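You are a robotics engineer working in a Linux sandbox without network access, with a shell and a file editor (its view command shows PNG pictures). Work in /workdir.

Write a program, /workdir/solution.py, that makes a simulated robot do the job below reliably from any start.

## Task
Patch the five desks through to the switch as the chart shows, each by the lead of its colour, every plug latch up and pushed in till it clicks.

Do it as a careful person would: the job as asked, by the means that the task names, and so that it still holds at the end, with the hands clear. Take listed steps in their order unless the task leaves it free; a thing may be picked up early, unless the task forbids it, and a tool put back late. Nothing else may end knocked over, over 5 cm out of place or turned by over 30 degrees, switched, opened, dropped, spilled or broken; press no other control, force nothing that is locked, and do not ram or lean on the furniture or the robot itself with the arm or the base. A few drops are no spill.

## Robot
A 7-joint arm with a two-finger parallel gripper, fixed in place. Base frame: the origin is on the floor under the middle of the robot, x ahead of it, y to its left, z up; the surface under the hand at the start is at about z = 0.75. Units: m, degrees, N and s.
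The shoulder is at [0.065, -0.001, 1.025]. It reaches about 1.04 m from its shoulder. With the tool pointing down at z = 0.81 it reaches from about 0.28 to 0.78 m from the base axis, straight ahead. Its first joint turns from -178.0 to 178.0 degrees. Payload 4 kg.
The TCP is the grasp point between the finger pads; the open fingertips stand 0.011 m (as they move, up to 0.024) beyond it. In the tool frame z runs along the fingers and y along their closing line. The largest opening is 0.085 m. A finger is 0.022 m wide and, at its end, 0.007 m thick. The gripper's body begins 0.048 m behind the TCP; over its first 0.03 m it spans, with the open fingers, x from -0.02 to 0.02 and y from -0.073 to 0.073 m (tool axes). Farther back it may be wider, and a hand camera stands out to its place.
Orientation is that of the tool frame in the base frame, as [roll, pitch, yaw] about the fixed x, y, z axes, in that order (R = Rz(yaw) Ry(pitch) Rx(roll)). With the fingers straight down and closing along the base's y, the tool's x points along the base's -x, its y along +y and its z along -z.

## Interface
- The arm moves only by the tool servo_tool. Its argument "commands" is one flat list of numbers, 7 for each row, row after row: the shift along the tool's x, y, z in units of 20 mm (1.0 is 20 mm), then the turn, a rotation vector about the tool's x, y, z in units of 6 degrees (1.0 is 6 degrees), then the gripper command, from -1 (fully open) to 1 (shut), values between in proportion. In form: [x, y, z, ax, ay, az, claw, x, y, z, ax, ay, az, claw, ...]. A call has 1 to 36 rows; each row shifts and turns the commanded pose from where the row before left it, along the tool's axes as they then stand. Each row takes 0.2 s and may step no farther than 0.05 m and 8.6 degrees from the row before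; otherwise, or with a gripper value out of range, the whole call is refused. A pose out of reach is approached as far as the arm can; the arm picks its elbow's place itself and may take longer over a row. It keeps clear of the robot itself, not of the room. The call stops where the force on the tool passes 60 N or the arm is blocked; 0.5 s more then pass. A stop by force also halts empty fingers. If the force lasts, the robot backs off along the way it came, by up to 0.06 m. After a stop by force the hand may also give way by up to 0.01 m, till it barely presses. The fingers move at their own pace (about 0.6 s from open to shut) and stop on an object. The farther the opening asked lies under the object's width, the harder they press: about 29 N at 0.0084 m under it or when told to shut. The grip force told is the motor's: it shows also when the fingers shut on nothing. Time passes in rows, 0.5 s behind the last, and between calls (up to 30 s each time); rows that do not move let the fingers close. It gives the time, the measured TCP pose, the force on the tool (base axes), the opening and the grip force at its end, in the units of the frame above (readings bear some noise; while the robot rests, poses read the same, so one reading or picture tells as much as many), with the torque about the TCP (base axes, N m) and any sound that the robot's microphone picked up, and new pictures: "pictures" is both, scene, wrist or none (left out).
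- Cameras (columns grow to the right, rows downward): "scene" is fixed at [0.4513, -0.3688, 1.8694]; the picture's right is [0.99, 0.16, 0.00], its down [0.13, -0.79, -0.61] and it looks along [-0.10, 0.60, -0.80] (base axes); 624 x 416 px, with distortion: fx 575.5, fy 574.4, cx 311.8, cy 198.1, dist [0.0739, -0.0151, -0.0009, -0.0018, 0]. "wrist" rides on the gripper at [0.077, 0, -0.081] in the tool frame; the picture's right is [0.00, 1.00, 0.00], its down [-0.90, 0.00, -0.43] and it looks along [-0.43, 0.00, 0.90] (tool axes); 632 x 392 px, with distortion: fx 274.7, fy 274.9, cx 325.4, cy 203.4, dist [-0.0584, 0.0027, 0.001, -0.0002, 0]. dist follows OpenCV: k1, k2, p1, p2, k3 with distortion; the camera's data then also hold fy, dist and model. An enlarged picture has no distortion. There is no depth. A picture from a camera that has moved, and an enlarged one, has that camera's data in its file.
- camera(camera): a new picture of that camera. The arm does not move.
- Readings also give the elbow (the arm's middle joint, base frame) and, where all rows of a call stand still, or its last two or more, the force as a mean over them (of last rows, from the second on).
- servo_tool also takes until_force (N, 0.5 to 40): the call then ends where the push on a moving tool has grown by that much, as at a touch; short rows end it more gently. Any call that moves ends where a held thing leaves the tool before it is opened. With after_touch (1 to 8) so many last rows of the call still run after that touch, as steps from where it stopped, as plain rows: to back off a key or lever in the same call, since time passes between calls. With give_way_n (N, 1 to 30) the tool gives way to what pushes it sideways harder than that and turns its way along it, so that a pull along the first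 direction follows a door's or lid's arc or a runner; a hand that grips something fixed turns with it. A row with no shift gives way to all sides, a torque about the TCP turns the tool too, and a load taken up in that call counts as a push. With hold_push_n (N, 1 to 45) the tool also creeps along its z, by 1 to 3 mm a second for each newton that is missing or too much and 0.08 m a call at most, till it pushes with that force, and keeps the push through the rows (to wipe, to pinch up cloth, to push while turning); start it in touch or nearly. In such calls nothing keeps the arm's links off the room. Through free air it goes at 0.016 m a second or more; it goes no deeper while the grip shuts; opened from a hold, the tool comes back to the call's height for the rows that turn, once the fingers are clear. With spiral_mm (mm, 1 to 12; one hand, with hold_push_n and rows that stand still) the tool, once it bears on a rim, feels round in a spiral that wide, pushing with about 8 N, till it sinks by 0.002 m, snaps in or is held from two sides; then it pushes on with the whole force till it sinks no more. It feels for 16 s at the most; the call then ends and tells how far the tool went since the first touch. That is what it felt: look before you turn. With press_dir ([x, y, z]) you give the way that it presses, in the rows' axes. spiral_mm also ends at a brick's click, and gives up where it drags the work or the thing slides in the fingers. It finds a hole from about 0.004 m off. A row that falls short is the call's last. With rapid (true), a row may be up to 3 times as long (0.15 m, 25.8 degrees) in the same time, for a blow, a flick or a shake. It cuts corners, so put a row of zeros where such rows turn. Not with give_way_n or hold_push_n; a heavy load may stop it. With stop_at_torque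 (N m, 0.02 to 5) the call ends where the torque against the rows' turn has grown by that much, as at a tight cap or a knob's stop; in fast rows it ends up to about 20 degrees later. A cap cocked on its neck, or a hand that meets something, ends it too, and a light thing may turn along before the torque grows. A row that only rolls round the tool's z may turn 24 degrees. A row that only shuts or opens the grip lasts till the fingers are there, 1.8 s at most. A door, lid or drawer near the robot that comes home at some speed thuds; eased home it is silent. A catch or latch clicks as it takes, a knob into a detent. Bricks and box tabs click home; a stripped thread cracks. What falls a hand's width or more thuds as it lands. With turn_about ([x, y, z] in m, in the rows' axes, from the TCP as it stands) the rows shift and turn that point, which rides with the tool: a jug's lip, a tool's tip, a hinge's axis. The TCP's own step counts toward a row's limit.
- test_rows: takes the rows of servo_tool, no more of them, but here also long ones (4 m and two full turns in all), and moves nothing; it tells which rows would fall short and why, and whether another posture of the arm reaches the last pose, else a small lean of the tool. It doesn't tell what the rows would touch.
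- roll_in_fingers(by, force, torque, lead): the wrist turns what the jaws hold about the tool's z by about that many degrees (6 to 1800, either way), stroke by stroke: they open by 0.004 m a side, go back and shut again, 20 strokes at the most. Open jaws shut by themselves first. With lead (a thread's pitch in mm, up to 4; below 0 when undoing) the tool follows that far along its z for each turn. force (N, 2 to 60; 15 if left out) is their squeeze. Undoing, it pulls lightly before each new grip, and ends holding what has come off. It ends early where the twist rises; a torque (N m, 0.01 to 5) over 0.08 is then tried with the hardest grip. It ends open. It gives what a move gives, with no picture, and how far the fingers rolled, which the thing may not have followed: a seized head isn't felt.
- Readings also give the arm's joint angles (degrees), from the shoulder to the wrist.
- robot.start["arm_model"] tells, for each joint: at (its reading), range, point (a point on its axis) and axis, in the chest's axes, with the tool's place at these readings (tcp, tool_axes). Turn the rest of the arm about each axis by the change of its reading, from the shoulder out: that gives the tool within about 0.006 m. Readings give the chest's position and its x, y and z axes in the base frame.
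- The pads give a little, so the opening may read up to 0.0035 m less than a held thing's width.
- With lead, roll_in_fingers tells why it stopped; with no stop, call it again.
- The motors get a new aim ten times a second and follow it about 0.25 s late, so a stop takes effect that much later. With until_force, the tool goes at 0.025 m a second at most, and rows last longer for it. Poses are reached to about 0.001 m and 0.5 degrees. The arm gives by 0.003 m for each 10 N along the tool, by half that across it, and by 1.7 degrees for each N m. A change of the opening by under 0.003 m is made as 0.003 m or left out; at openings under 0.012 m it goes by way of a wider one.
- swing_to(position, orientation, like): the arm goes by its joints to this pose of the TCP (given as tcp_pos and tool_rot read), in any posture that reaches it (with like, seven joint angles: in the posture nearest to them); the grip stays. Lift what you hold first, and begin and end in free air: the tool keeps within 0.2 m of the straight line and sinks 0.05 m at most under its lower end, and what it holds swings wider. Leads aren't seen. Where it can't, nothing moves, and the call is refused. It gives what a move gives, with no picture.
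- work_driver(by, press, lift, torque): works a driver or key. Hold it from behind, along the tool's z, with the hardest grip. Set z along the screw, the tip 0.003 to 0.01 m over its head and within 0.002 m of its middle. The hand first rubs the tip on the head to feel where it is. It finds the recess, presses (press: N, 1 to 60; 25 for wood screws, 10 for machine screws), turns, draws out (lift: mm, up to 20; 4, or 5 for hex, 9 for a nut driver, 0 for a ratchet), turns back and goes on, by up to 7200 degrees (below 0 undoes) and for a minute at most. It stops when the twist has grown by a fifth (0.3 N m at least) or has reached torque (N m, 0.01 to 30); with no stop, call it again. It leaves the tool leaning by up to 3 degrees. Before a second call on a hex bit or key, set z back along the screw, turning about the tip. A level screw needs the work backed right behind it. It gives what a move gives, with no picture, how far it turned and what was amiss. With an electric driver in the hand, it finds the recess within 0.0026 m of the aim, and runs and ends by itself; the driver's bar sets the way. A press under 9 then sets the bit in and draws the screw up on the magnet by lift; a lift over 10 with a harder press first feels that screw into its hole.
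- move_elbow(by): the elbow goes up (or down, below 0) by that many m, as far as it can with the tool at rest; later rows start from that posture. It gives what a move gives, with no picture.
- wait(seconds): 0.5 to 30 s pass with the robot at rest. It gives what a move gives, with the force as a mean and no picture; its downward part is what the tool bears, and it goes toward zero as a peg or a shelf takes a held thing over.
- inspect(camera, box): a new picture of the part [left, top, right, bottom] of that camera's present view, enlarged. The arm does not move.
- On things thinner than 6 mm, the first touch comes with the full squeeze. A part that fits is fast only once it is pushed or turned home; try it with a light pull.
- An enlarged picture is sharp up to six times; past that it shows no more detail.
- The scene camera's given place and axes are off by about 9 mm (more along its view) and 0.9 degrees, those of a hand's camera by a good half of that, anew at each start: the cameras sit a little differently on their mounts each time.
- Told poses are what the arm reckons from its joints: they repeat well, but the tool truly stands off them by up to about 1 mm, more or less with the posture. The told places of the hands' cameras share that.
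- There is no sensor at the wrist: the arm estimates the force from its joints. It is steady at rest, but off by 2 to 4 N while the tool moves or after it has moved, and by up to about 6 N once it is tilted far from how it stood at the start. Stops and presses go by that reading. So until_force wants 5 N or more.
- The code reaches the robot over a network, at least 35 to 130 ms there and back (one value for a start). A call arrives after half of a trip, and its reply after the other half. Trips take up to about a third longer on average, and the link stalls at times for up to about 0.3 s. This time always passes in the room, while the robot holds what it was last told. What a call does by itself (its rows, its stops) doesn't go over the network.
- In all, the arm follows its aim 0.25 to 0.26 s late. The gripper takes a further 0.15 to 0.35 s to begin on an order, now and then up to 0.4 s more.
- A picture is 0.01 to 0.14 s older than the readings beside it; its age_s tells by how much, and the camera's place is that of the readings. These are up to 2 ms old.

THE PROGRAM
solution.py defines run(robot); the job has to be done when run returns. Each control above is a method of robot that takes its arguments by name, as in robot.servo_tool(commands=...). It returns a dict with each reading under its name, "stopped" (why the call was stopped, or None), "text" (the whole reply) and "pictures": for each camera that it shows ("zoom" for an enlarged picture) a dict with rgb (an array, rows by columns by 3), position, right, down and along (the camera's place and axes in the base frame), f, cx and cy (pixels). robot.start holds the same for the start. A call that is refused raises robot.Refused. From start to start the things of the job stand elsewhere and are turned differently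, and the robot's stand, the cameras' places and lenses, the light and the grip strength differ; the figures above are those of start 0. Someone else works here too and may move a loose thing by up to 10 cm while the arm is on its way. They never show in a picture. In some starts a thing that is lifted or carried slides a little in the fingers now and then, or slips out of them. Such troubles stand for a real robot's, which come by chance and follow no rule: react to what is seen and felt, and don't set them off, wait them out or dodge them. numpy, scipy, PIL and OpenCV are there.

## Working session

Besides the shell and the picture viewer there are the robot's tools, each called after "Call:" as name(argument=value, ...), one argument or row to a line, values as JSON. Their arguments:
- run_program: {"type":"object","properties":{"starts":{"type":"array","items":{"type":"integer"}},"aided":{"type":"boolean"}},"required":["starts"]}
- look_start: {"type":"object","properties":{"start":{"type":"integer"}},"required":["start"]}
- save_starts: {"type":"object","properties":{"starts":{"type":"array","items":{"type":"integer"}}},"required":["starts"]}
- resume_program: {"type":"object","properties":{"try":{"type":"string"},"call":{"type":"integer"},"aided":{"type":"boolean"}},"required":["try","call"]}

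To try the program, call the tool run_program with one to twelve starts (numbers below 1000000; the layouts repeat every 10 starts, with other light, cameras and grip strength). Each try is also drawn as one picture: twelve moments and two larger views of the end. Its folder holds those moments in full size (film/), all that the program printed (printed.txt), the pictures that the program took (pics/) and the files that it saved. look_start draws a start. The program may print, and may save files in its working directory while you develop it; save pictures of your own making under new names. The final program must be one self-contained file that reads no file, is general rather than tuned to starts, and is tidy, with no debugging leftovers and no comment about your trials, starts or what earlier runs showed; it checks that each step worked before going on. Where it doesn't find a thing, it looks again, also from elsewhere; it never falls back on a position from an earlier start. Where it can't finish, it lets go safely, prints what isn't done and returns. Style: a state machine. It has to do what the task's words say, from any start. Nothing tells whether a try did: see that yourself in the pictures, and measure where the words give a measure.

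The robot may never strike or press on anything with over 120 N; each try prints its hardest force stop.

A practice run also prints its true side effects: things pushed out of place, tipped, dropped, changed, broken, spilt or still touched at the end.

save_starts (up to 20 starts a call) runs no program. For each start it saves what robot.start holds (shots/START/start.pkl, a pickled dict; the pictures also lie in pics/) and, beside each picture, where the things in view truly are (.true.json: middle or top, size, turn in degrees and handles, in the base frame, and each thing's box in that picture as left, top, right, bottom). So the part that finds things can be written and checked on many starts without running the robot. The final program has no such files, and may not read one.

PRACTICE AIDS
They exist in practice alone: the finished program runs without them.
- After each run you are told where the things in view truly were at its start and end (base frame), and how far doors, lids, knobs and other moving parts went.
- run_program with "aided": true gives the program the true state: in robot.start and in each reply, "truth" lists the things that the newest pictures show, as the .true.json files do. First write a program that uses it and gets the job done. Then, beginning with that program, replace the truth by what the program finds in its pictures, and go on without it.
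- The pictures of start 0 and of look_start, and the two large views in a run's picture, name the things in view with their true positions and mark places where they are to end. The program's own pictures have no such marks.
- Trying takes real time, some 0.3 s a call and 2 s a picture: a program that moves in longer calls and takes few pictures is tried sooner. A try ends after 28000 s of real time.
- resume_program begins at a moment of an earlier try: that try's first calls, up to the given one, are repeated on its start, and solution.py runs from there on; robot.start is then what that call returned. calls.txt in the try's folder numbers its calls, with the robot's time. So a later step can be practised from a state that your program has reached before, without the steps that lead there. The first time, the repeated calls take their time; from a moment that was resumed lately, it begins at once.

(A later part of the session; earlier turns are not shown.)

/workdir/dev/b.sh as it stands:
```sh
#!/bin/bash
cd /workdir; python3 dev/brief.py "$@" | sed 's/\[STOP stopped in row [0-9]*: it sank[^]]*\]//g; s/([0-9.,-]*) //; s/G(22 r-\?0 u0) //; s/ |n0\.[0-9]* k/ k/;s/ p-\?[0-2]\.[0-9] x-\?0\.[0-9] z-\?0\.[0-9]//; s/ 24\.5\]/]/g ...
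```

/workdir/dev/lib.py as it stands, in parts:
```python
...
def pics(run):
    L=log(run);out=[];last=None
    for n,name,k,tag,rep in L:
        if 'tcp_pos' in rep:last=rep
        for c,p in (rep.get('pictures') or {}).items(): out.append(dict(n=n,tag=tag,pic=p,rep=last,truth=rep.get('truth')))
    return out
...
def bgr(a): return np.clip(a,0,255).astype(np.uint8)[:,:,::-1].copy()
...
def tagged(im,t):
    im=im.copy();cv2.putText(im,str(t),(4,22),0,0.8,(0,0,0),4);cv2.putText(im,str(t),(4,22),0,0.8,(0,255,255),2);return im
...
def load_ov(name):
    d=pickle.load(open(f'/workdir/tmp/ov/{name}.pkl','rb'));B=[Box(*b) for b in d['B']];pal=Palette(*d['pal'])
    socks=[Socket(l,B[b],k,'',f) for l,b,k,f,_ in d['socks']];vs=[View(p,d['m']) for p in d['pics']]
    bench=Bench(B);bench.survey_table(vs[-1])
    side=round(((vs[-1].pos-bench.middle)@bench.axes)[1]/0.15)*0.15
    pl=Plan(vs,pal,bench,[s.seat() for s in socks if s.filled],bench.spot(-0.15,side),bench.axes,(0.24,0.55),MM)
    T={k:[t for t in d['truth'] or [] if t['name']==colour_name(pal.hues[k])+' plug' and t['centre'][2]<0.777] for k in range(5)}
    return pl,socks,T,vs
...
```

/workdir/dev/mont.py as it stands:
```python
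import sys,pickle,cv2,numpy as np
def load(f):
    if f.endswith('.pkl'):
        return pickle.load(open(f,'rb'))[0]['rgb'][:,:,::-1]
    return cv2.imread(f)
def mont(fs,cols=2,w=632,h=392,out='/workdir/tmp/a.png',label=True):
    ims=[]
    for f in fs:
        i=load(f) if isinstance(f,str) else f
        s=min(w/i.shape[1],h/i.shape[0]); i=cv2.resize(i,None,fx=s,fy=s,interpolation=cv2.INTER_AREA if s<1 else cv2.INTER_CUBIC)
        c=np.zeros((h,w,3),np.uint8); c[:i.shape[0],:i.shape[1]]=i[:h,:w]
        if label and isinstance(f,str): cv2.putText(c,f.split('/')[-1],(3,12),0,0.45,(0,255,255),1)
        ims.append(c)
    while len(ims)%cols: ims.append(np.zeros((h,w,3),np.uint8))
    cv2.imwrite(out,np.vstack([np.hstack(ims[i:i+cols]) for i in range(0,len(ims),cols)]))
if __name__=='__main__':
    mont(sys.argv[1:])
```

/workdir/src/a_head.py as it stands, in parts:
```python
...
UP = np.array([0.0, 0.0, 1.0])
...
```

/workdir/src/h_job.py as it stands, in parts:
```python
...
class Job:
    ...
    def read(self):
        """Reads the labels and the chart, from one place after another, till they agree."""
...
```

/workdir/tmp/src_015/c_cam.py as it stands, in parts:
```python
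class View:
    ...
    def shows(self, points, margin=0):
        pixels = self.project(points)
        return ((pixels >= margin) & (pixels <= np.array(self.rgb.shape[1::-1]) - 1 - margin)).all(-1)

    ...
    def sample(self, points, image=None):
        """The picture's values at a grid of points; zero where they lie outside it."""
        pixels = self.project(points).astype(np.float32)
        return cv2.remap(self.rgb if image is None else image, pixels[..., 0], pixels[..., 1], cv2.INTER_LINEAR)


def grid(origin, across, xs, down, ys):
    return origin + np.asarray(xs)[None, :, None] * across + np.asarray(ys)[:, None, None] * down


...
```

```bash
cd /workdir; W=420 dev/b.sh 016_start52 | sed -n '8,9p'; W=600 dev/b.sh 016_start61 | sed -n '3p;15p'; W=160 dev/b.sh 016_start58 016_start62 016_start56 016_start54 | sed 's/\[SHORT[^|]*//'; cat dev/t5.py dev/ov.py; sed -n 1,63p dev/lib.py
```

```text
227 INS yel>007 25 s0.98 k0.0 ERR[0.5, 0.0, 0.4] y179.9 t95 h5 lay [-270 200 0.] 77 [-216.6 434.] |a0.65 p-4.6 x0.1 z1.0 k0.0 ERR[0.9, 0.6, 1.3] y-179.4 t95 >TURN_O >CHOOSE
259 INS yel>007 5 s0.96 k-0.1 ERR[-0.2, 1.1, 3.2] y-178.4 t93 h-1 lay [-270 200 0.] 77 [-216.6 434.] [SHORT ['row 33 (row 33: joint 3, 6 at its end (1 is at the shoulder); short by 0.013 m and] >SET_DO [SHORT ["row 3 (row 3: the arm would meet the robot's body; short by 0.014 m and 0.0 degree] [SHORT ['row 28 (row 28: joint 4 at its end (1 is at the shoulder); short by 0.005 m and 0.] [heard thud, thud [-1.1, 0.7, 1.
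24 INS red>4 -50 s0.95 k1.8 ERR[1.8, 0.7, -0.2] y-0.5 t90 h-0 lay [-270 -40 0.] -72 [-169 -343.6] [heard thud [-0.4, 1.1, -2.5]] [SHORT ["row 13 (row 13: the arm would meet the robot's body; short by 0.016 m and 3.0 degr] |a0.61 k0.9 m9 P17! S0.2k1.6 [SHORT ['row 1']]
377 INS gre>3 5 s0.93 k0.0 ERR[1.3, 0.2, 0.5] y-179.2 t92 h0 lay [-270 -80 0.] -77 [-208.6 -353.2] [SHORT ["row 7 (row 7: the arm would meet the robot's body; short by 0.016 m and 3.0 degree] [SHORT ["row 1 (row 1: the arm would meet the robot's body; short by 0.016 m and 1.0 degree] [SHORT ["row 1 (row 1: the arm would meet the robot's body; short by 0.016 m and 1.0 degree] [SHORT ["row 1 (row 1: the arm would meet the robot's body; short by 0.02 m and 1.0 degrees] [SHORT ["row 1 (row 1: the arm would meet the robot's body; short by 0.014 m and 1.0 degree] >SET_DO >CHOOSE [heard thud, thud, t
===== 016_start58
28 INS yel>007 155 s0.94 k2.0 h-0 lay [-270 -20 0.] 80 [-208 334.6] |a0.50 k0.9 m-0  sp7 P17! S-0.5k1.6
64 INS yel>2 -35 s0.97 k1.9 h-0 |a0.54 k1.1 m7 P17! S-0.3k1.9
93 INS blu>1 120 s0.91 k2.0 h-0 lay [-270 -80 0.] -50 [-76 -308.8] 
129 INS blu>008 175 s0.95 k2.0 h-0 |a0.65 k0.9 m-0  sp8 P17! S-0.5k1.8
160 INS red>4 -30 s0.94 k1.8 h-0 lay [-270 -80 0.] -70 [-159 -380.1] 
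199 INS red>009 85 s0.97 k1.7 ERR[-0.9, -0.6, 5.8] y0.8 t82 h4 |a0.66 p3.3 x0.0 z0.1 k0.6 ERR[-2.3, 0.5, 2.4] y0.4 t85 m9 P17 P24 P31! S-0.2k2.0
230 INS ora>6 -55 s0.92 k2.0 h4 lay [-270 -100 0.] -73 [-170.6 -425.2] 
266 INS ora>012 135 s0.96 k1.6 ERR[0.0, -0.8, 1.8] y-0.7 t90 h4 |a0.45 p-3.4 x0.9 z4.6 k1.0 m0  sp12 P17! S0.1k2.0
297 TOW gre>010 -113 s0.00 tow [-292. -53.2] 28 [ -98.6 -255.7] -58 h-0 g2.7
313 INS gre>010 -95 s0.96 k0.0 ERR[0.7, -0.6, -0.0] y179.8 t90 h-0 lay [-270 140 0.] 83 [-238.9 378.] 
344 INS gre>010 20 s0.95 k-0.5 G(22 r0 u6) ERR[-1.1, -0.1, 6.4] y179.6 t90 h-0 lay [-270 160 0.] 85 [-250.2 379.1] |a0.77 p-2.6 x1.1 z5.2 k0.0 ERR[-2.0, 0.2, 8.
378 INS gre>3 15 s0.91 k2.4 ERR[-0.5, -0.6, 4.8] y-0.5 t97 h-0 lay [-270 -180 0.] -86 [-253.9 -399.4] 
416 INS gre>010 130 s0.90 k1.8 h-0 |a0.79 k0.8 m0  sp7 P17 P24! S0.1k1.7 [time 1178.6 calls 445 rounds 14]
===== 016_start62
24 INS blu>1 150 s0.90 k1.8 h-0 lay [-270 -40 0.] -80 [-224.6 -296.] 
59 INS blu>008 150 s0.92 k2.0 G(22 r-0 u42) h8 >CHOOSE
69 TOW blu>008 150 s0.90 tow [-278.4 -7.] 10 [-227.7 -93.3] 14 h-0 g4.0
85 INS blu>008 160 s0.94 k1.7 h-0 |a0.67 k0.6 m9 P17! S0.0k2.1
115 INS yel>2 50 s0.94 k0.0 ERR[0.1, -0.2, 0.6] y179.4 t92 h-1 lay [-270 -20 0.] -57 [-83.4 -304.2] 
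148 INS ora>6 -30 s0.94 k2.1 h4 lay [-270 -80 0.] -86 [-250.2 -379.3] 
184 INS ora>012 120 s0.96 k2.1 h-1 |a0.56 p3.2 x0.4 z-0.0 k0.8 m9 P17! S-0.0k1.9
213 INS yel>007 175 s0.95 k2.2 h-0 lay [-270 140 0.] 69 [-155.2 438.7] |a0.57 k0.5 m7 P17! S0.1k1.9
247 INS yel>2 -30 s0.94 k0.1 ERR[0.3, 1.1, 2.3] y1.8 t91 h-1 |a0.41 p-3.2 x0.4 z3.6 k0.9 m6 P17 P24! S-0.8k2.2
277 INS red>009 -25 s0.91 k1.9 h-0 lay [-270 200 0.] 77 [-217.4 434.2] |a0.65 p3.0 x0.2 z-0.3 k0.9 m9 P17! S0.1k1.9
311 INS red>4 -35 s0.89 k2.2 h-1 |a0.59 k0.8 m8 P17! S0.2k1.9
340 INS gre>3 -85 s0.92 k2.1 h4 lay [-270 -160 0.] -78 [-218.3 -394.4] |a0.77 p-0.8 x0.1 z-1.2 k0.8 m10 P17! S0.6k2.0 
375 INS gre>010 135 s0.92 k1.8 G(19 r0 u0) h-0 |a0.75 k0.5 m8 P17! S0.5k2.0 [time 1020.9 calls 402 rounds 14]
===== 016_start56
24 INS red>4 -15 s0.95 k2.0 h-0 lay [-180 -0 0.] -65 [-29.5 -327.] 
62 INS red>009 145 s0.97 k0.1 G(22 r0 u48) ERR[0.3, -0.8, -0.3] y-179.7 t91 h-0 |a0.53 k0.0 ERR[1.3, -0.1, -1.3] y-179.9 t89 >TURN_O >CHOOSE
90 INS red>009 150 s0.95 k2.2 h4 |a0.69 p-12.9 x0.1 z1.1 k1.6 m7 P17! S-0.1k2.2
120 INS gre>010 -45 s0.92 k2.0 h-0 lay [-270 180 0.] 85 [-252.7 399.3] |a0.56 k1.4 m8 P17 P24! S-0.1k2.0
155 INS gre>3 -40 s0.92 k2.4 G(22 r0 u12) h-0 |a0.52 p-7.0 x0.8 z2.5 k1.7 m8 P17! S-0.4k2.0
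185 INS ora>6 -45 s0.92 k2.1 h-0 lay [-144 20 0.] -63 [37.6 -336.4] 
220 INS ora>012 140 s0.95 k-1.1 ERR[-0.3, -0.7, 3.7] y174.6 t82 h4 g17.9 >CHOOSE
233 TOW ora>012 145 s0.96 tow [-146.2 62.4] 10 [-123.4 -34.9] 3 h0 g3.2
249 INS ora>012 105 s0.97 k1.7 h-0 |a0.62 p9.0 x0.6 z2.1 k0.9 m9 P17! S-0.3k2.0
279 INS yel>007 125 s0.96 k2.2 h-0 lay [-270 120 0.] 77 [-198.4 431.9] |a0.61 p-3.6 x0.1 z-0.1 k0.5 m7 P17! S-0.7k1.9
313 INS yel>2 -40 s0.94 k2.2 h-0 |a0.56 k1.0 m8 P17! S-0.1k1.9
342 INS blu>008 135 s0.90 k1.9 h-0 lay [-270 140 0.] 80 [-221.6 415.8] |a0.78 k1.5 m5 P17 P24! S-0.2k2.1
377 INS blu>1 -20 s0.94 k-2.0 h4 |a0.70 p0.8 x0.3 z1.5 k1.1 m-0  sp7 P17 P24! S-0.5k2.2 [time 1017.6 calls 406 rounds 14]
===== 016_start54
28 INS yel>007 145 s0.94 k2.0 h-1 lay [-252 320 0.] 89 [-250.4 440.] |a0.64 k0.7 m7 P17! S-0.1k1.8
62 INS yel>2 -35 s0.93 k2.1 ERR[-0.8, -0.3, 3.4] y0.4 t91 h-1 |a0.67 p-7.4 x0.7 z2.5 k0.7 ERR[-1.2, 0.2, 2.2] y-0.3 t91 m2 sp7 P17 P24 P31 P38 S-0.2k1.9
95 INS blu>1 125 s0.94 k1.8 h-1 lay [-270 -60 0.] -83 [-241.3 -298.3] 
130 INS blu>008 135 s0.93 k1.1 h4 |a0.63 p0.5 x0.6 z1.6 k1.0 m-1  sp12 P17! S-0.2k1.9
161 INS ora>6 -40 s0.90 k2.0 h-1 lay [-270 -40 0.] -60 [-69.9 -386.3] 
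198 INS ora>012 150 s0.96 k1.3 h4 |a0.68 p3.3 x0.4 z0.6 k1.0 m8 P17! S-0.4k2.0
227 INS red>009 -35 s0.90 k2.0 h-1 lay [-270 200 0.] 77 [-216.9 434.1] |a0.63 k1.1 m7 P17 P24! S-0.3k2.0
262 INS red>4 -35 s0.89 k2.0 h-1 |a0.55 p-4.2 x0.2 z-0.1 k1.1 m8 P17 P24! S-0.2k1.9
292 INS gre>3 -60 s0.90 k2.1 G(19 r0 u0) h-1 lay [-270 -160 0.] -78 [-218.1 -394.3] >SET_DO >CHOOSE
313 INS gre>3 -65 s0.90 k2.0 h-1 lay [-270 -80 0.] -86 [-252.9 -339.4] >SET_DO >CHOOSE
333 INS gre>3 -85 s0.94 k1.5 h-0 lay [-270 -60 0.] -83 [-236.6 -338.] 
370 INS gre>010 125 s0.94 k1.8 h-1 |a0.76 k0.8 m1  sp8 P17 P24! S-0.1k2.1 [time 1024.2 calls 399 rounds 13]
exec(open('/workdir/dev/lib.py').read())
ims=[]
for a in sys.argv[1:]:
    r,n=a.split(':');P=pics(r);p=[p for p in P if p['n']>=int(n)][0];im=p['pic']['rgb'].astype(float)
    ims.append(tagged(bgr(im*min(2,170/np.median(im))),f"{r[9:]}:{p['n']}"))
mont(ims,3,520,322)
# montage of the overviews of a run (table plane rectified), or of given call numbers
exec(open('/workdir/dev/lib.py').read())
run=sys.argv[1];P=pics(run);m,B,pal=cal(run)
if len(sys.argv)>2 and sys.argv[2][0].isdigit():
    ns=[int(a) for a in sys.argv[2:]];sel=[p for p in P if p['n'] in ns];mont([tagged(bgr(p['pic']['rgb']),p['n']) for p in sel],min(3,len(sel)) if len(sel)!=4 else 2,*( (632,392) if len(sel) in(1,2,4) else (500,310)))
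elif len(sys.argv)>2:
    sel=[p for p in P if p['tag']==sys.argv[2]];mont([tagged(bgr(p['pic']['rgb']),p['n']) for p in sel][:16],4,400,248)
else:
    sel=[p for p in P if p['tag'] in('CHOOSE','RETIRE','CHECK') and p['pic']['f']<300]
    mid=(B[0].foot+B[1].foot)/2;A=B[0].axes
    g=grid(mid+UP*0.007,-A[:,1],np.arange(-0.4,0.4,0.001),-A[:,0],np.arange(-0.04,0.36,0.001))
    mont([tagged(bgr(View(p['pic'],m).sample(g)*1.2),p['n']) for p in sel][:18],3,560,280)
import glob,pickle,sys,time,json
sys.path.insert(0,'/workdir/dev')
from mont import mont
for f in sorted(glob.glob('/workdir/src/*.py')): exec(compile(open(f).read(),f,'exec'))
def log(run):
    out=[]
    for name in sorted(glob.glob(f'/workdir/runs/{run}/log*.pkl')):
        f=open(name,'rb')
        while True:
            try: out.append(pickle.load(f))
            except Exception: break
    return out
def pics(run):
    L=log(run);out=[];last=None
    for n,name,k,tag,rep in L:
        if 'tcp_pos' in rep:last=rep
        for c,p in (rep.get('pictures') or {}).items(): out.append(dict(n=n,tag=tag,pic=p,rep=last,truth=rep.get('truth')))
    return out
def cal(run):
    d=pickle.load(open(f'/workdir/runs/{run}/cal.pkl','rb'));return d[0],[Box(*x) for x in d[1]]
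def bgr(a): return np.clip(a,0,255).astype(np.uint8)[:,:,::-1].copy()
COL=[(0,200,230),(200,80,20),(30,30,200),(60,160,40),(0,120,255)]
def draw_plan(pl,plugs=()):
    im=np.full(pl.leads.shape+(3,),200,np.uint8);im[pl.leads==HIDDEN]=60
    for k in range(5):im[pl.leads==k]=COL[k]
    for p in plugs:
        q=pl.cells([p.at(x,y) for x,y in((-BOOT[0],-BOOT[1]),(BOOT[0],-BOOT[1]),(NOSE[0],0),(BOOT[0],BOOT[1]),(-BOOT[0],BOOT[1]))])
        cv2.polylines(im,[q.round().astype(np.int32)],True,(0,0,0))
    im=np.ascontiguousarray(im.transpose(1,0,2)[::-1,::-1])
    return im
def draw_plug(im,v,p,col=(0,255,255)):
    for s in BOOT_SHAPES+[block(np.zeros(3),np.eye(3),[BOOT[0],-NOSE[1],NOSE[2]],NOSE)]:
        h=cv2.convexHull(v.project(p.pos+s@p.axes.T).astype(np.float32))
        cv2.polylines(im,[(h*16).astype(np.int32)],True,col,1,cv2.LINE_AA,4)
    return im
def cal(run):
    d=pickle.load(open(f'/workdir/runs/{run}/cal.pkl','rb'));return d[0],[Box(*x) for x in d[1]],(Palette(d[2],d[3]) if len(d)>2 else None)
def tagged(im,t):
    im=im.copy();cv2.putText(im,str(t),(4,22),0,0.8,(0,0,0),4);cv2.putText(im,str(t),(4,22),0,0.8,(0,255,255),2);return im
def states(run):
    out=[];f=open(f'/workdir/runs/{run}/states.pkl','rb')
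    while True:
        try: out.append(pickle.load(f))
        except Exception: return out
def rot(rep): return Rotation.from_euler('xyz',rep['tool_rot'],degrees=True).as_matrix()
np.set_printoptions(precision=2,suppress=True,linewidth=200)
def load_ov(name):
    d=pickle.load(open(f'/workdir/tmp/ov/{name}.pkl','rb'));B=[Box(*b) for b in d['B']];pal=Palette(*d['pal'])
    socks=[Socket(l,B[b],k,'',f) for l,b,k,f,_ in d['socks']];vs=[View(p,d['m']) for p in d['pics']]
    bench=Bench(B);bench.survey_table(vs[-1])
    side=round(((vs[-1].pos-bench.middle)@bench.axes)[1]/0.15)*0.15
    pl=Plan(vs,pal,bench,[s.seat() for s in socks if s.filled],bench.spot(-0.15,side),bench.axes,(0.24,0.55),MM)
    T={k:[t for t in d['truth'] or [] if t['name']==colour_name(pal.hues[k])+' plug' and t['centre'][2]<0.777] for k in range(5)}
    return pl,socks,T,vs
def top(vs,B,half=0.45):
    mid=(B[0].foot+B[1].foot)/2;A=B[0].axes
    g=grid(mid+UP*0.007,-A[:,1],np.arange(-half,half,0.001),-A[:,0],np.arange(-0.04,0.36,0.001));im=np.zeros(g.shape,np.float32)
    for v in vs[::-1]:
        ok=v.shows(g);im[ok]=v.sample(g)[ok]
    return bgr(im*1.2),lambda p:np.stack([half*1e3-(np.asarray(p)-mid)@A[:,1]*1e3,40-(np.asarray(p)-mid)@A[:,0]*1e3],-1)
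def mark(im,px,p,col=(255,0,255)):
    cv2.polylines(im,[px([p.at(x,y) for x,y in((-BOOT[0],-BOOT[1]),(BOOT[0],-BOOT[1]),(NOSE[0],0),(BOOT[0],BOOT[1]),(-BOOT[0],BOOT[1]))]).round().astype(np.int32)],True,col)
    if p.cable is not None and len(p.cable): cv2.polylines(im,[px(p.cable).round().astype(np.int32)],False,(255,255,255))
```

```bash
cd /workdir; cat > dev/t8.py <<'E'
exec(open('/workdir/dev/lib.py').read())
ims=[]
for a in sys.argv[1:]:
    r,n,m=a.split(':');P=[p for p in pics(r) if int(n)<=p['n']<=int(m) and p['tag'] in('HOIST','CARRY') and p['pic']['rgb'].shape[0]==416]
    for p in P:
        im=p['pic']['rgb'].astype(float);ims.append(tagged(bgr(im*min(2,150/np.median(im))),f"{r[9:]}:{p['n']}"))
mont(ims,3,624,416)
E
python3 dev/t8.py 016_start52:259:284 016_start61:377:406 016_start51:26:60
```

```text
(no output)
```

View /workdir/tmp/a.png

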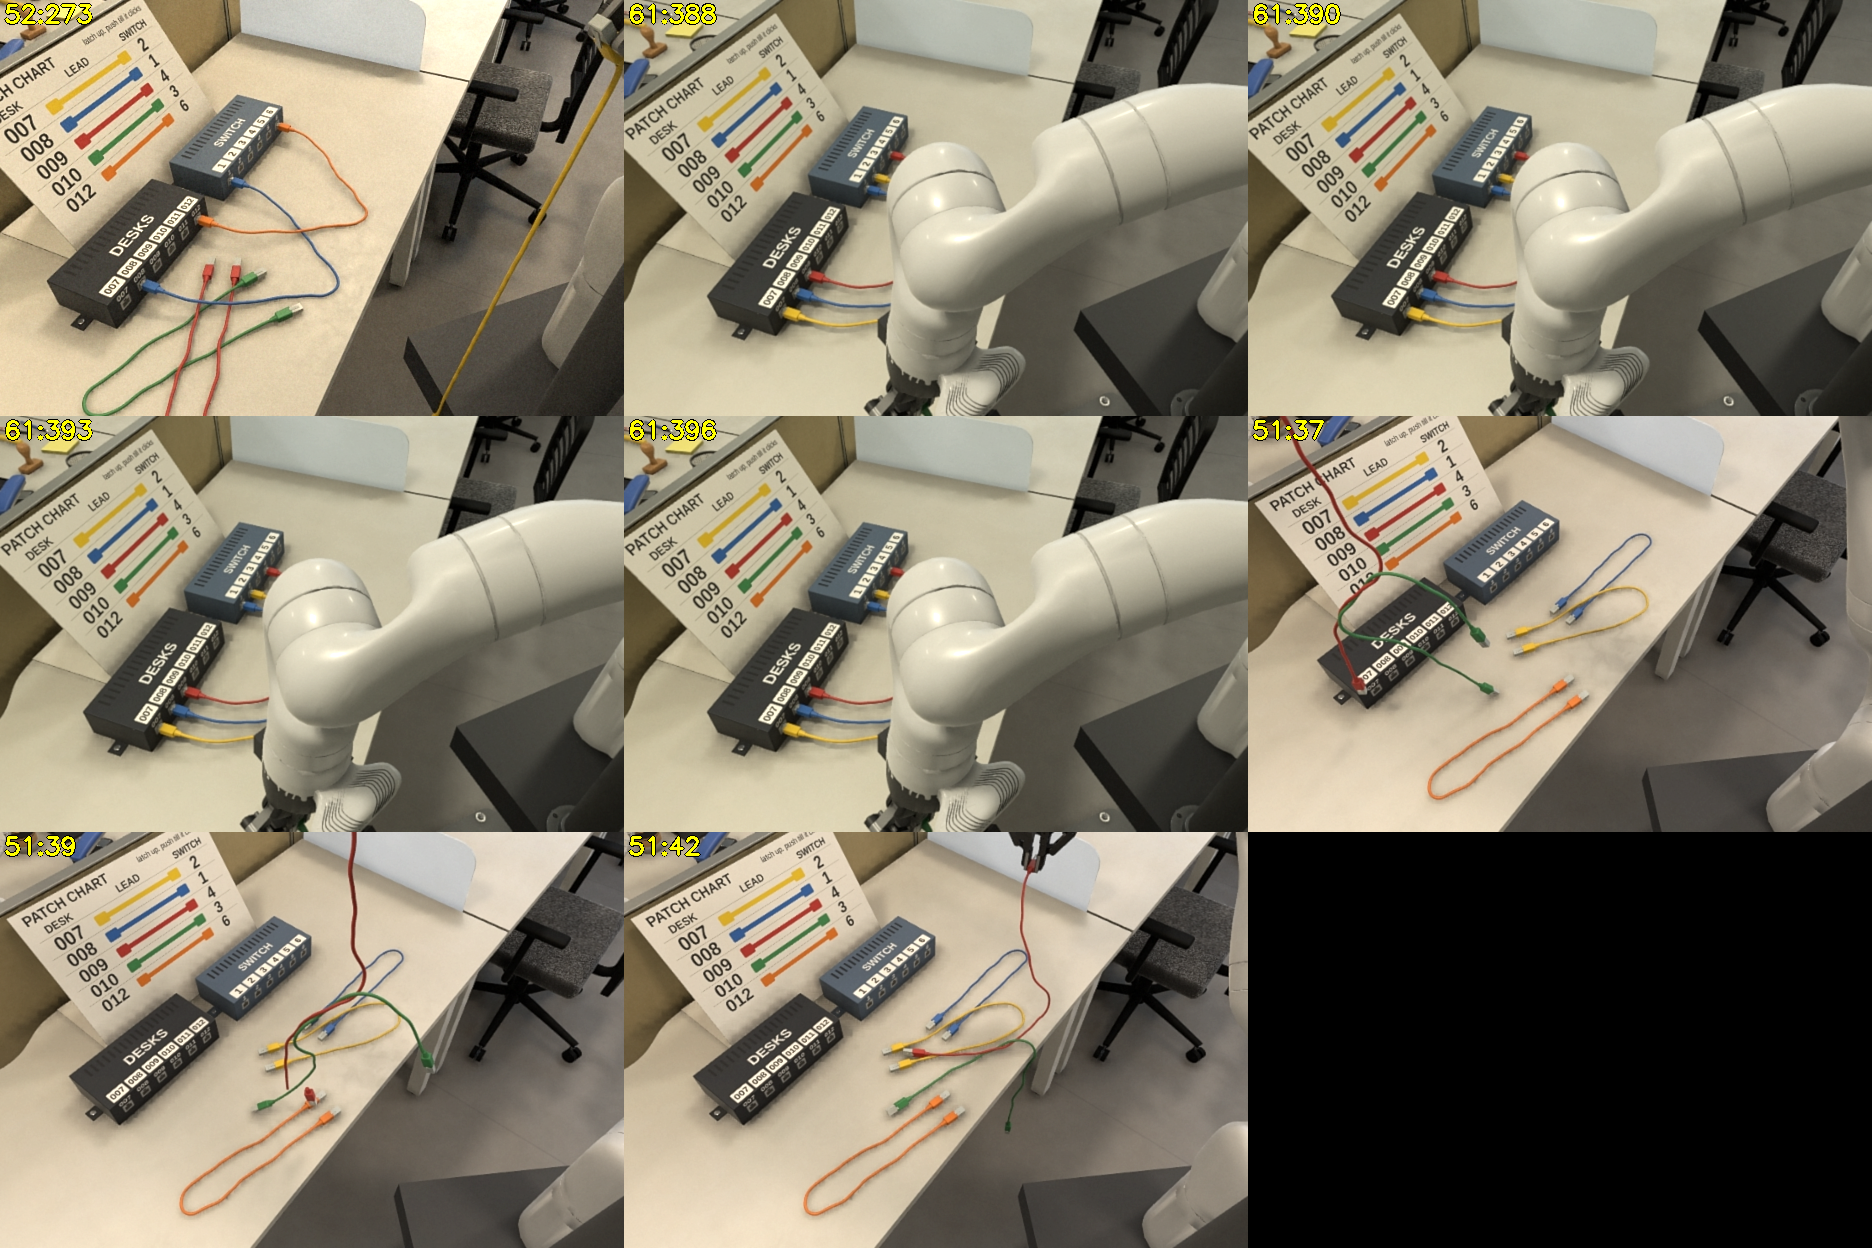

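```bash
cd /workdir; cat > dev/t9.py <<'E'
exec(open('/workdir/dev/lib.py').read())
ims=[]
for name in sys.argv[1:]:
    name=name if name.count('_')>1 else sorted(f.split('/')[-1][:-4] for f in glob.glob(f'/workdir/tmp/ov/{name}_*.pkl'))[0]
    pl,socks,T,vs=load_ov(name);B=pl.bench.boxes;mid=pl.bench.middle;A=B[0].axes
    g=grid(mid+UP*0.005,-A[:,1],np.arange(-0.4,0.4,0.0008),-A[:,0],np.arange(-0.03,0.33,0.0008));im=np.zeros(g.shape,np.float32)
    for v in vs[::-1]:
        ok=v.shows(g);im[ok]=v.sample(g)[ok]
    ims.append(tagged(bgr(im*min(2,180/np.median(im))),name[4:]))
mont(ims,2,1000,450)
E
python3 dev/t9.py 015_start41 015_start42 015_start48 015_start46; diff tmp/src_015/h_job.py src/h_job.py | grep '^<' | cut -c1-170; diff tmp/src_015/g_grasp.py src/g_grasp.py | grep '^<' | cut -c1-170
```

```text
<         self.turns = Counter()
<         if state in (State.CARRY, State.ALIGN, State.TURN_OVER):
<     def next_lead(self, loose):
<         """The first of the order in which the leads get least in each other's way."""
<         def cost(first, later):
<             begun = any(socket.filled for socket in self.sockets if socket.lead == later)
<             stuck = min(map(self.failures, loose[first])) // 4
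<             seats = [socket.seat() for socket in self.sockets if socket.lead == first]
<             return hindrance(self.plan, loose[first], seats, loose[later]) + 5 * begun + 6 * stuck
< 
<         costs = {pair: cost(*pair) for pair in permutations(loose, 2)}
<         nearest_first = sorted(loose, key=lambda lead: min(self.bench.room(plug.pos) for plug in loose[lead]))
<         order = min(permutations(nearest_first), key=lambda leads: sum(costs[pair] for pair in combinations(leads, 2)))
<         self.say("order", order, {k: v for k, v in costs.items() if v >= 10})
<         lead = self.next_lead(loose)
<         plugs, sockets = loose[lead], sorted((s for s in empty if s.lead == lead), key=lambda s: -bearing(s.box.foot))
<         # The left plug of a pair goes to the left box, so that the lead isn't crossed; the jack
<         # that is nearer to the cable comes first, as that leaves the other plug where it lies.
<         across = sum(plug.axes[:, 1] for plug in plugs)
<         pairs = zip(sorted(plugs, key=lambda p: -p.pos @ across), sockets) if len(plugs) == 2 else product(plugs, sockets)
<         self.plug, self.socket = min(pairs, key=lambda pair: (
<             self.failures(pair[0]) // 2, np.linalg.norm(pair[0].cable.mean(0) - pair[1].seat().pos)))
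<         self.others = [plug for plugs in loose.values() for plug in plugs if plug is not self.plug]
<         return State.TURN_OVER if on_its_side else State.CARRY
<         stops = [(self.bench.above(arm.aim, HOVER), arm.heading)]
<                 stops += self.arch_from(twin.at(TAIL))
<             best_cost, best = cost, grasp
< def hindrance(plan, plugs, seats, later):
<     """How much it gets in the way of the plugs `later` to finish the lead of `plugs` before theirs.
<     Worst is to lift a lead that lies under them, as that hauls them along."""
<     overhangs = any(plan.bench.to_edge(plug.cable).min(initial=1) < 0 for plug in later)
<     cost = 10 * (max(plan.lies_under(plug, later[0].lead) for plug in plugs) > 2)
<     for plug in later:
<         cost += 2 * any(np.linalg.norm((plug.pos - seat.at(TAIL))[:2]) < 60 * MM for seat in seats)
<         cost += (3 if overhangs else 1) * (np.linalg.norm(course - plug.pos, axis=1).min() < 28 * MM)
<     return cost
```

View /workdir/tmp/a.png

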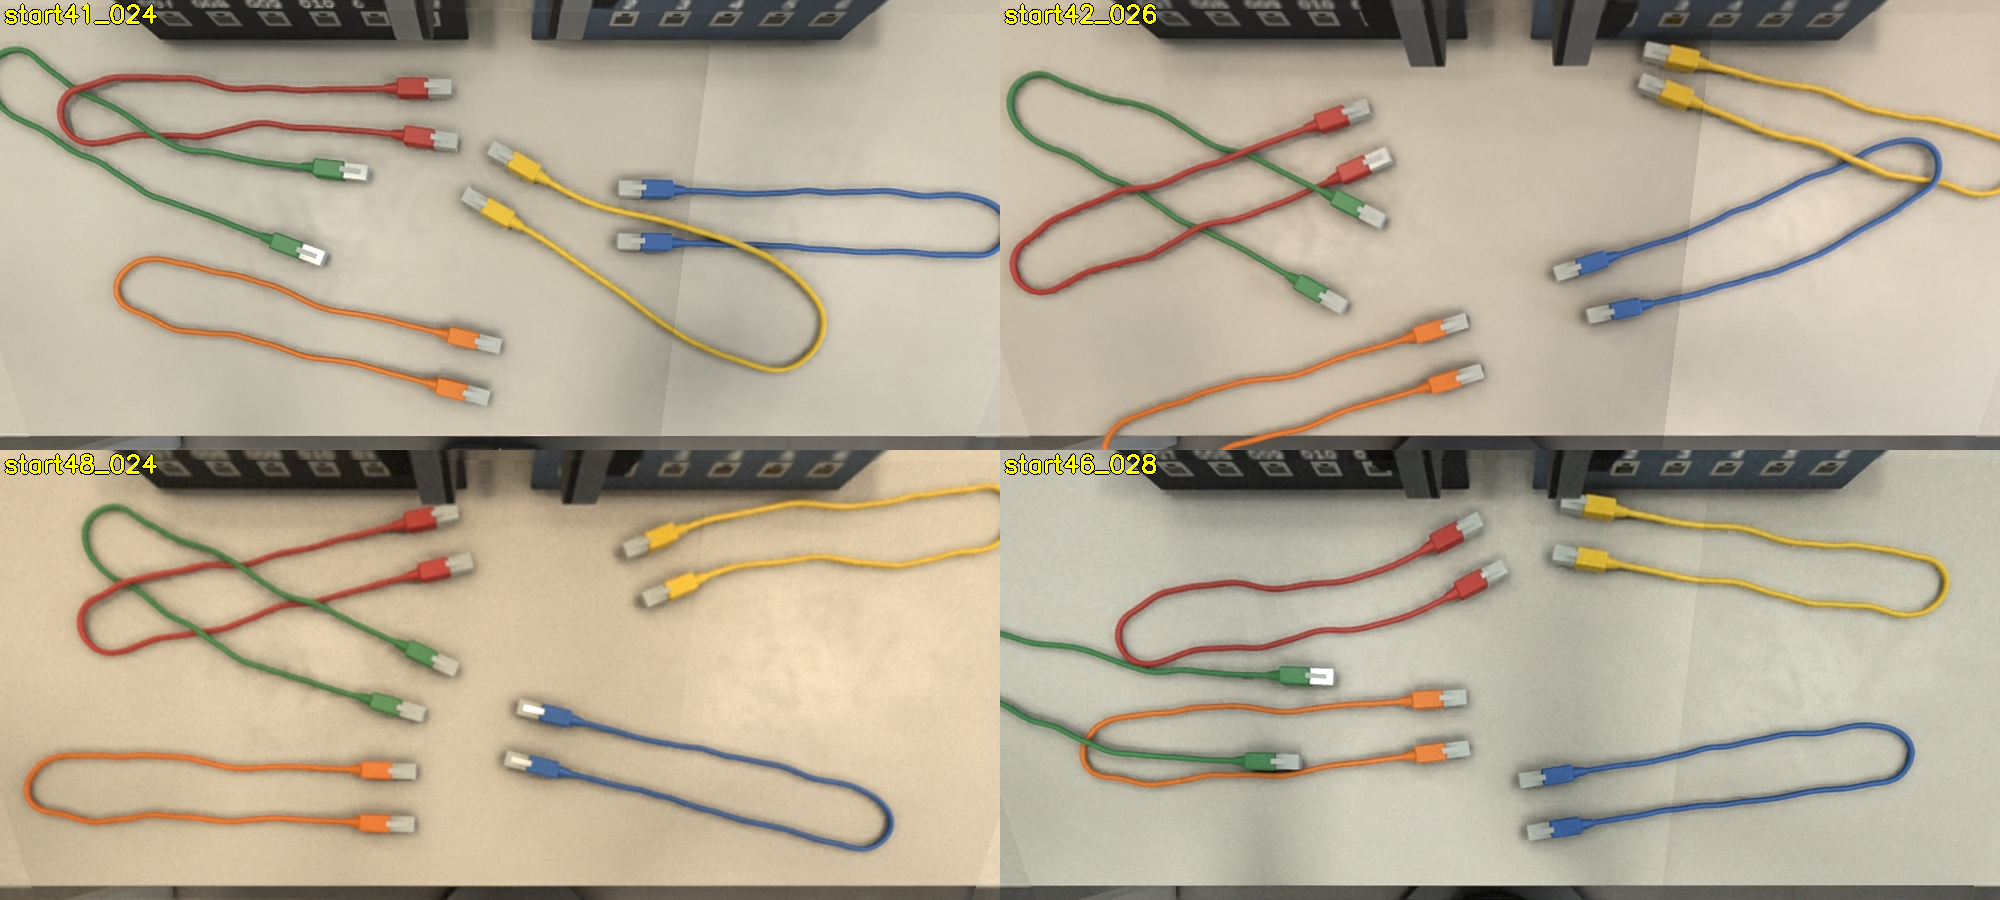

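```bash
cd /workdir; python3 dev/ov.py 015_start42; cp tmp/a.png tmp/b.png; python3 dev/ov.py 015_start41; W=130 dev/b.sh 015_start41 | head -22;  W=130 dev/b.sh 015_start42 | head -22
```

```text
===== 015_start41
 [SHORT ['row 12 (row 12: joint 4 at its end (1 is at the shoulder); short by 0.008 m and 7.] [SHORT ['row 17 (row 17: joint 4 at 
24 INS yel>2 105 s0.97 k2.0 h-1 |a0.61 k1.0 m6 P17 P24! S0.2k1.9
51 INS yel>007 100 s0.95 k2.2 h-1 |a0.59 k0.7 m1  sp9 P17! S0.3k1.4
81 INS ora>012 -55 s0.87 k1.9 h4 |a0.52 p-5.0 x0.2 z0.8 k1.0 m8 P17! S-0.1k1.8
107 INS ora>6 -60 s0.93 k1.9 h-1 |a0.68 k0.6 m8 P17! S-0.2k1.7
135 INS red>009 -45 s0.94 k2.3 cov G(22 r8 u0) h-1 |a0.59 k0.7 m1  sp8 P17 P24 P31 P38 S-5.3k1.7 >REGRIP >PUSH P17 P24 P31! S-0.2k
178 INS red>4 -45 s0.94 k2.0 h-1 |a0.68 k0.9 m8 P17 P24! S0.1k1.8
208 INS gre>010 -35 s0.00 k-3.6 cov G(22 r0 u48) ERR[-0.6, -0.0, -0.3] y2.1 t88 h-1 g8.9 >CHOOSE
221 INS blu>1 135 s0.75 k-3.7 cov G(22 r0 u30) h-1 |a0.63 k0.9 m9 P17! S0.4k1.8
248 INS blu>008 100 s0.94 k0.2 cov h-1 >SET_DO >CHOOSE
267 TOW blu>008 -170 s0.95 tow [-294.8 -134.4] 18 [-248.4 -308.3] -37 h-0 g3.6
283 TOW blu>008 127 s0.00 tow [-300.6 -205.2] 20 [-152. -339.] 19 h3 g0.7
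295 TOW blu>008 132 s0.00 tow [-301.4 -202.1] 20 [-152.8 -335.9] 18 h3 g1.2
307 TOW blu>008 127 s0.00 tow [-302.9 -198.3] 28 [ -85.2 -374.4] 23 h-0 g3.1
322 TOW blu>008 -130 s0.89 tow [-299.7 -319.] 8 [-226.3 -287.2] 16
331 TOW blu>008 -145 s0.87 tow [-299.9 -320.2] 8 [-223.5 -296.2] 21 h-0 g3.1
346 INS blu>008 -135 s0.90 k2.1 None >TOW tow [-233.6 -295.] 4 [-202.3 -270.2] 26 h-1 g3.6
363 TOW blu>008 -150 s0.88 tow [-234.9 -269.1] 6 [-183.4 -238.2] 36 h-1 g3.1
378 TOW blu>008 -155 s0.91 tow [-267.7 -243.8] 6 [-221.7 -205.3] 42 h-1 g3.6
393 INS blu>008 30 s0.88 ERR[-14.4, 19.1, 92.9] y-16.0 t89 >CHOOSE
400 TOW blu>008 30 s0.90 tow None
===== 015_start42
26 INS ora>012 -30 s0.91 k2.1 h-0 |a0.59 k1.0 m8 P17! S-0.6k2.1
52 INS ora>6 -50 s0.96 k2.1 h-0 |a0.53 k1.1 m0  sp8 P17! S-0.9k1.8
83 INS yel>2 120 s0.90 k2.1 None >TOW tow [ -52.3 -278.9] 30 [-253.9 -501.1] -24 h-0 g4.1
101 INS red>009 -25 s0.90 k1.9 h-0 |a0.73 k0.8 m7 P17! S-0.6k2.2
128 INS red>4 -20 s0.90 k2.3 None >TOW tow [-134.5 184.6] 18 [-293.8 268.4] 36 h-1 g3.7
146 INS red>4 -30 s0.83 k2.0 G(22 r0 u48) h-1 g4.1 >CHOOSE
160 INS red>4 -40 s0.88 k2.1 G(19 r0 u48) h-0 g4.1 >CHOOSE
174 INS red>4 -40 s0.86 k2.0 None >TOW tow [-215.2 157.6] 12 [-275.8 261.2] 19 h-0 g4.1 [SHORT ['row 1']]
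193 INS red>4 -35 s0.85 k2.1 h-1 [heard thud [-0.6, -0.9, -0.1]] |a0.61 k1.1 m7 P17! S-0.5k2.1
223 INS yel>2 90 s0.89 k2.2 h-1 |a0.55 k1.1 m1  sp11 P17! S-0.2k2.1
251 INS yel>007 110 s0.91 k2.0 cov None >TOW tow [ -83.2 -341.5] 28 [-174.6 -76.8] 3 h-0 g4.1 [SHORT ['row 1']]
270 INS yel>007 45 s0.94 k-0.3 cov ERR[-0.6, 1.1, 3.1] y-176.4 t94 h-0 >SET_DO >CHOOSE
293 INS yel>007 -5 s0.94 k-0.3 ERR[-1.4, -0.9, 3.1] y-179.8 t95 h-1 g17.8 >CHOOSE
309 TOW yel>007 -5 s0.93 tow [-295.5 -35.9] 6 [-245.3 -68.7] -21 h-0 g3.0
325 INS yel>007 -25 s0.94 k-0.5 ERR[-0.7, -1.4, 2.1] y179.4 t94 h-1 |a0.64 k-0.3 ERR[-0.8, 0.0, -0.1] y179.9 t91 >TURN_O >CHOOSE
356 INS yel>007 130 s0.94 k-3.2 ERR[-1.0, 0.0, 11.0] y6.7 t107 h-0 g17.8 >CHOOSE
373 TOW yel>007 130 s0.97 tow [-189.5 247.8] 4 [-196.3 208.4] -2 h-0 g8.5
386 INS yel>007 125 s0.96 ERR[-10.3, 1.4, 11.6] y14.0 t108 >CHOOSE
393 TOW yel>007 130 s0.95 tow [-190.2 235.8] 4 [-193.9 196.] 0 h-0 g3.7
408 INS yel>007 110 s0.95 k0.6 G(22 r0 u6) ERR[-0.6, -1.3, 14.2] y20.7 t111 h-0 g18.1 >CHOOSE
425 TOW yel>007 110 s0.95 tow [-189.4 205.3] 4 [-209.2 170.5] -2 h-1 g8.5
```

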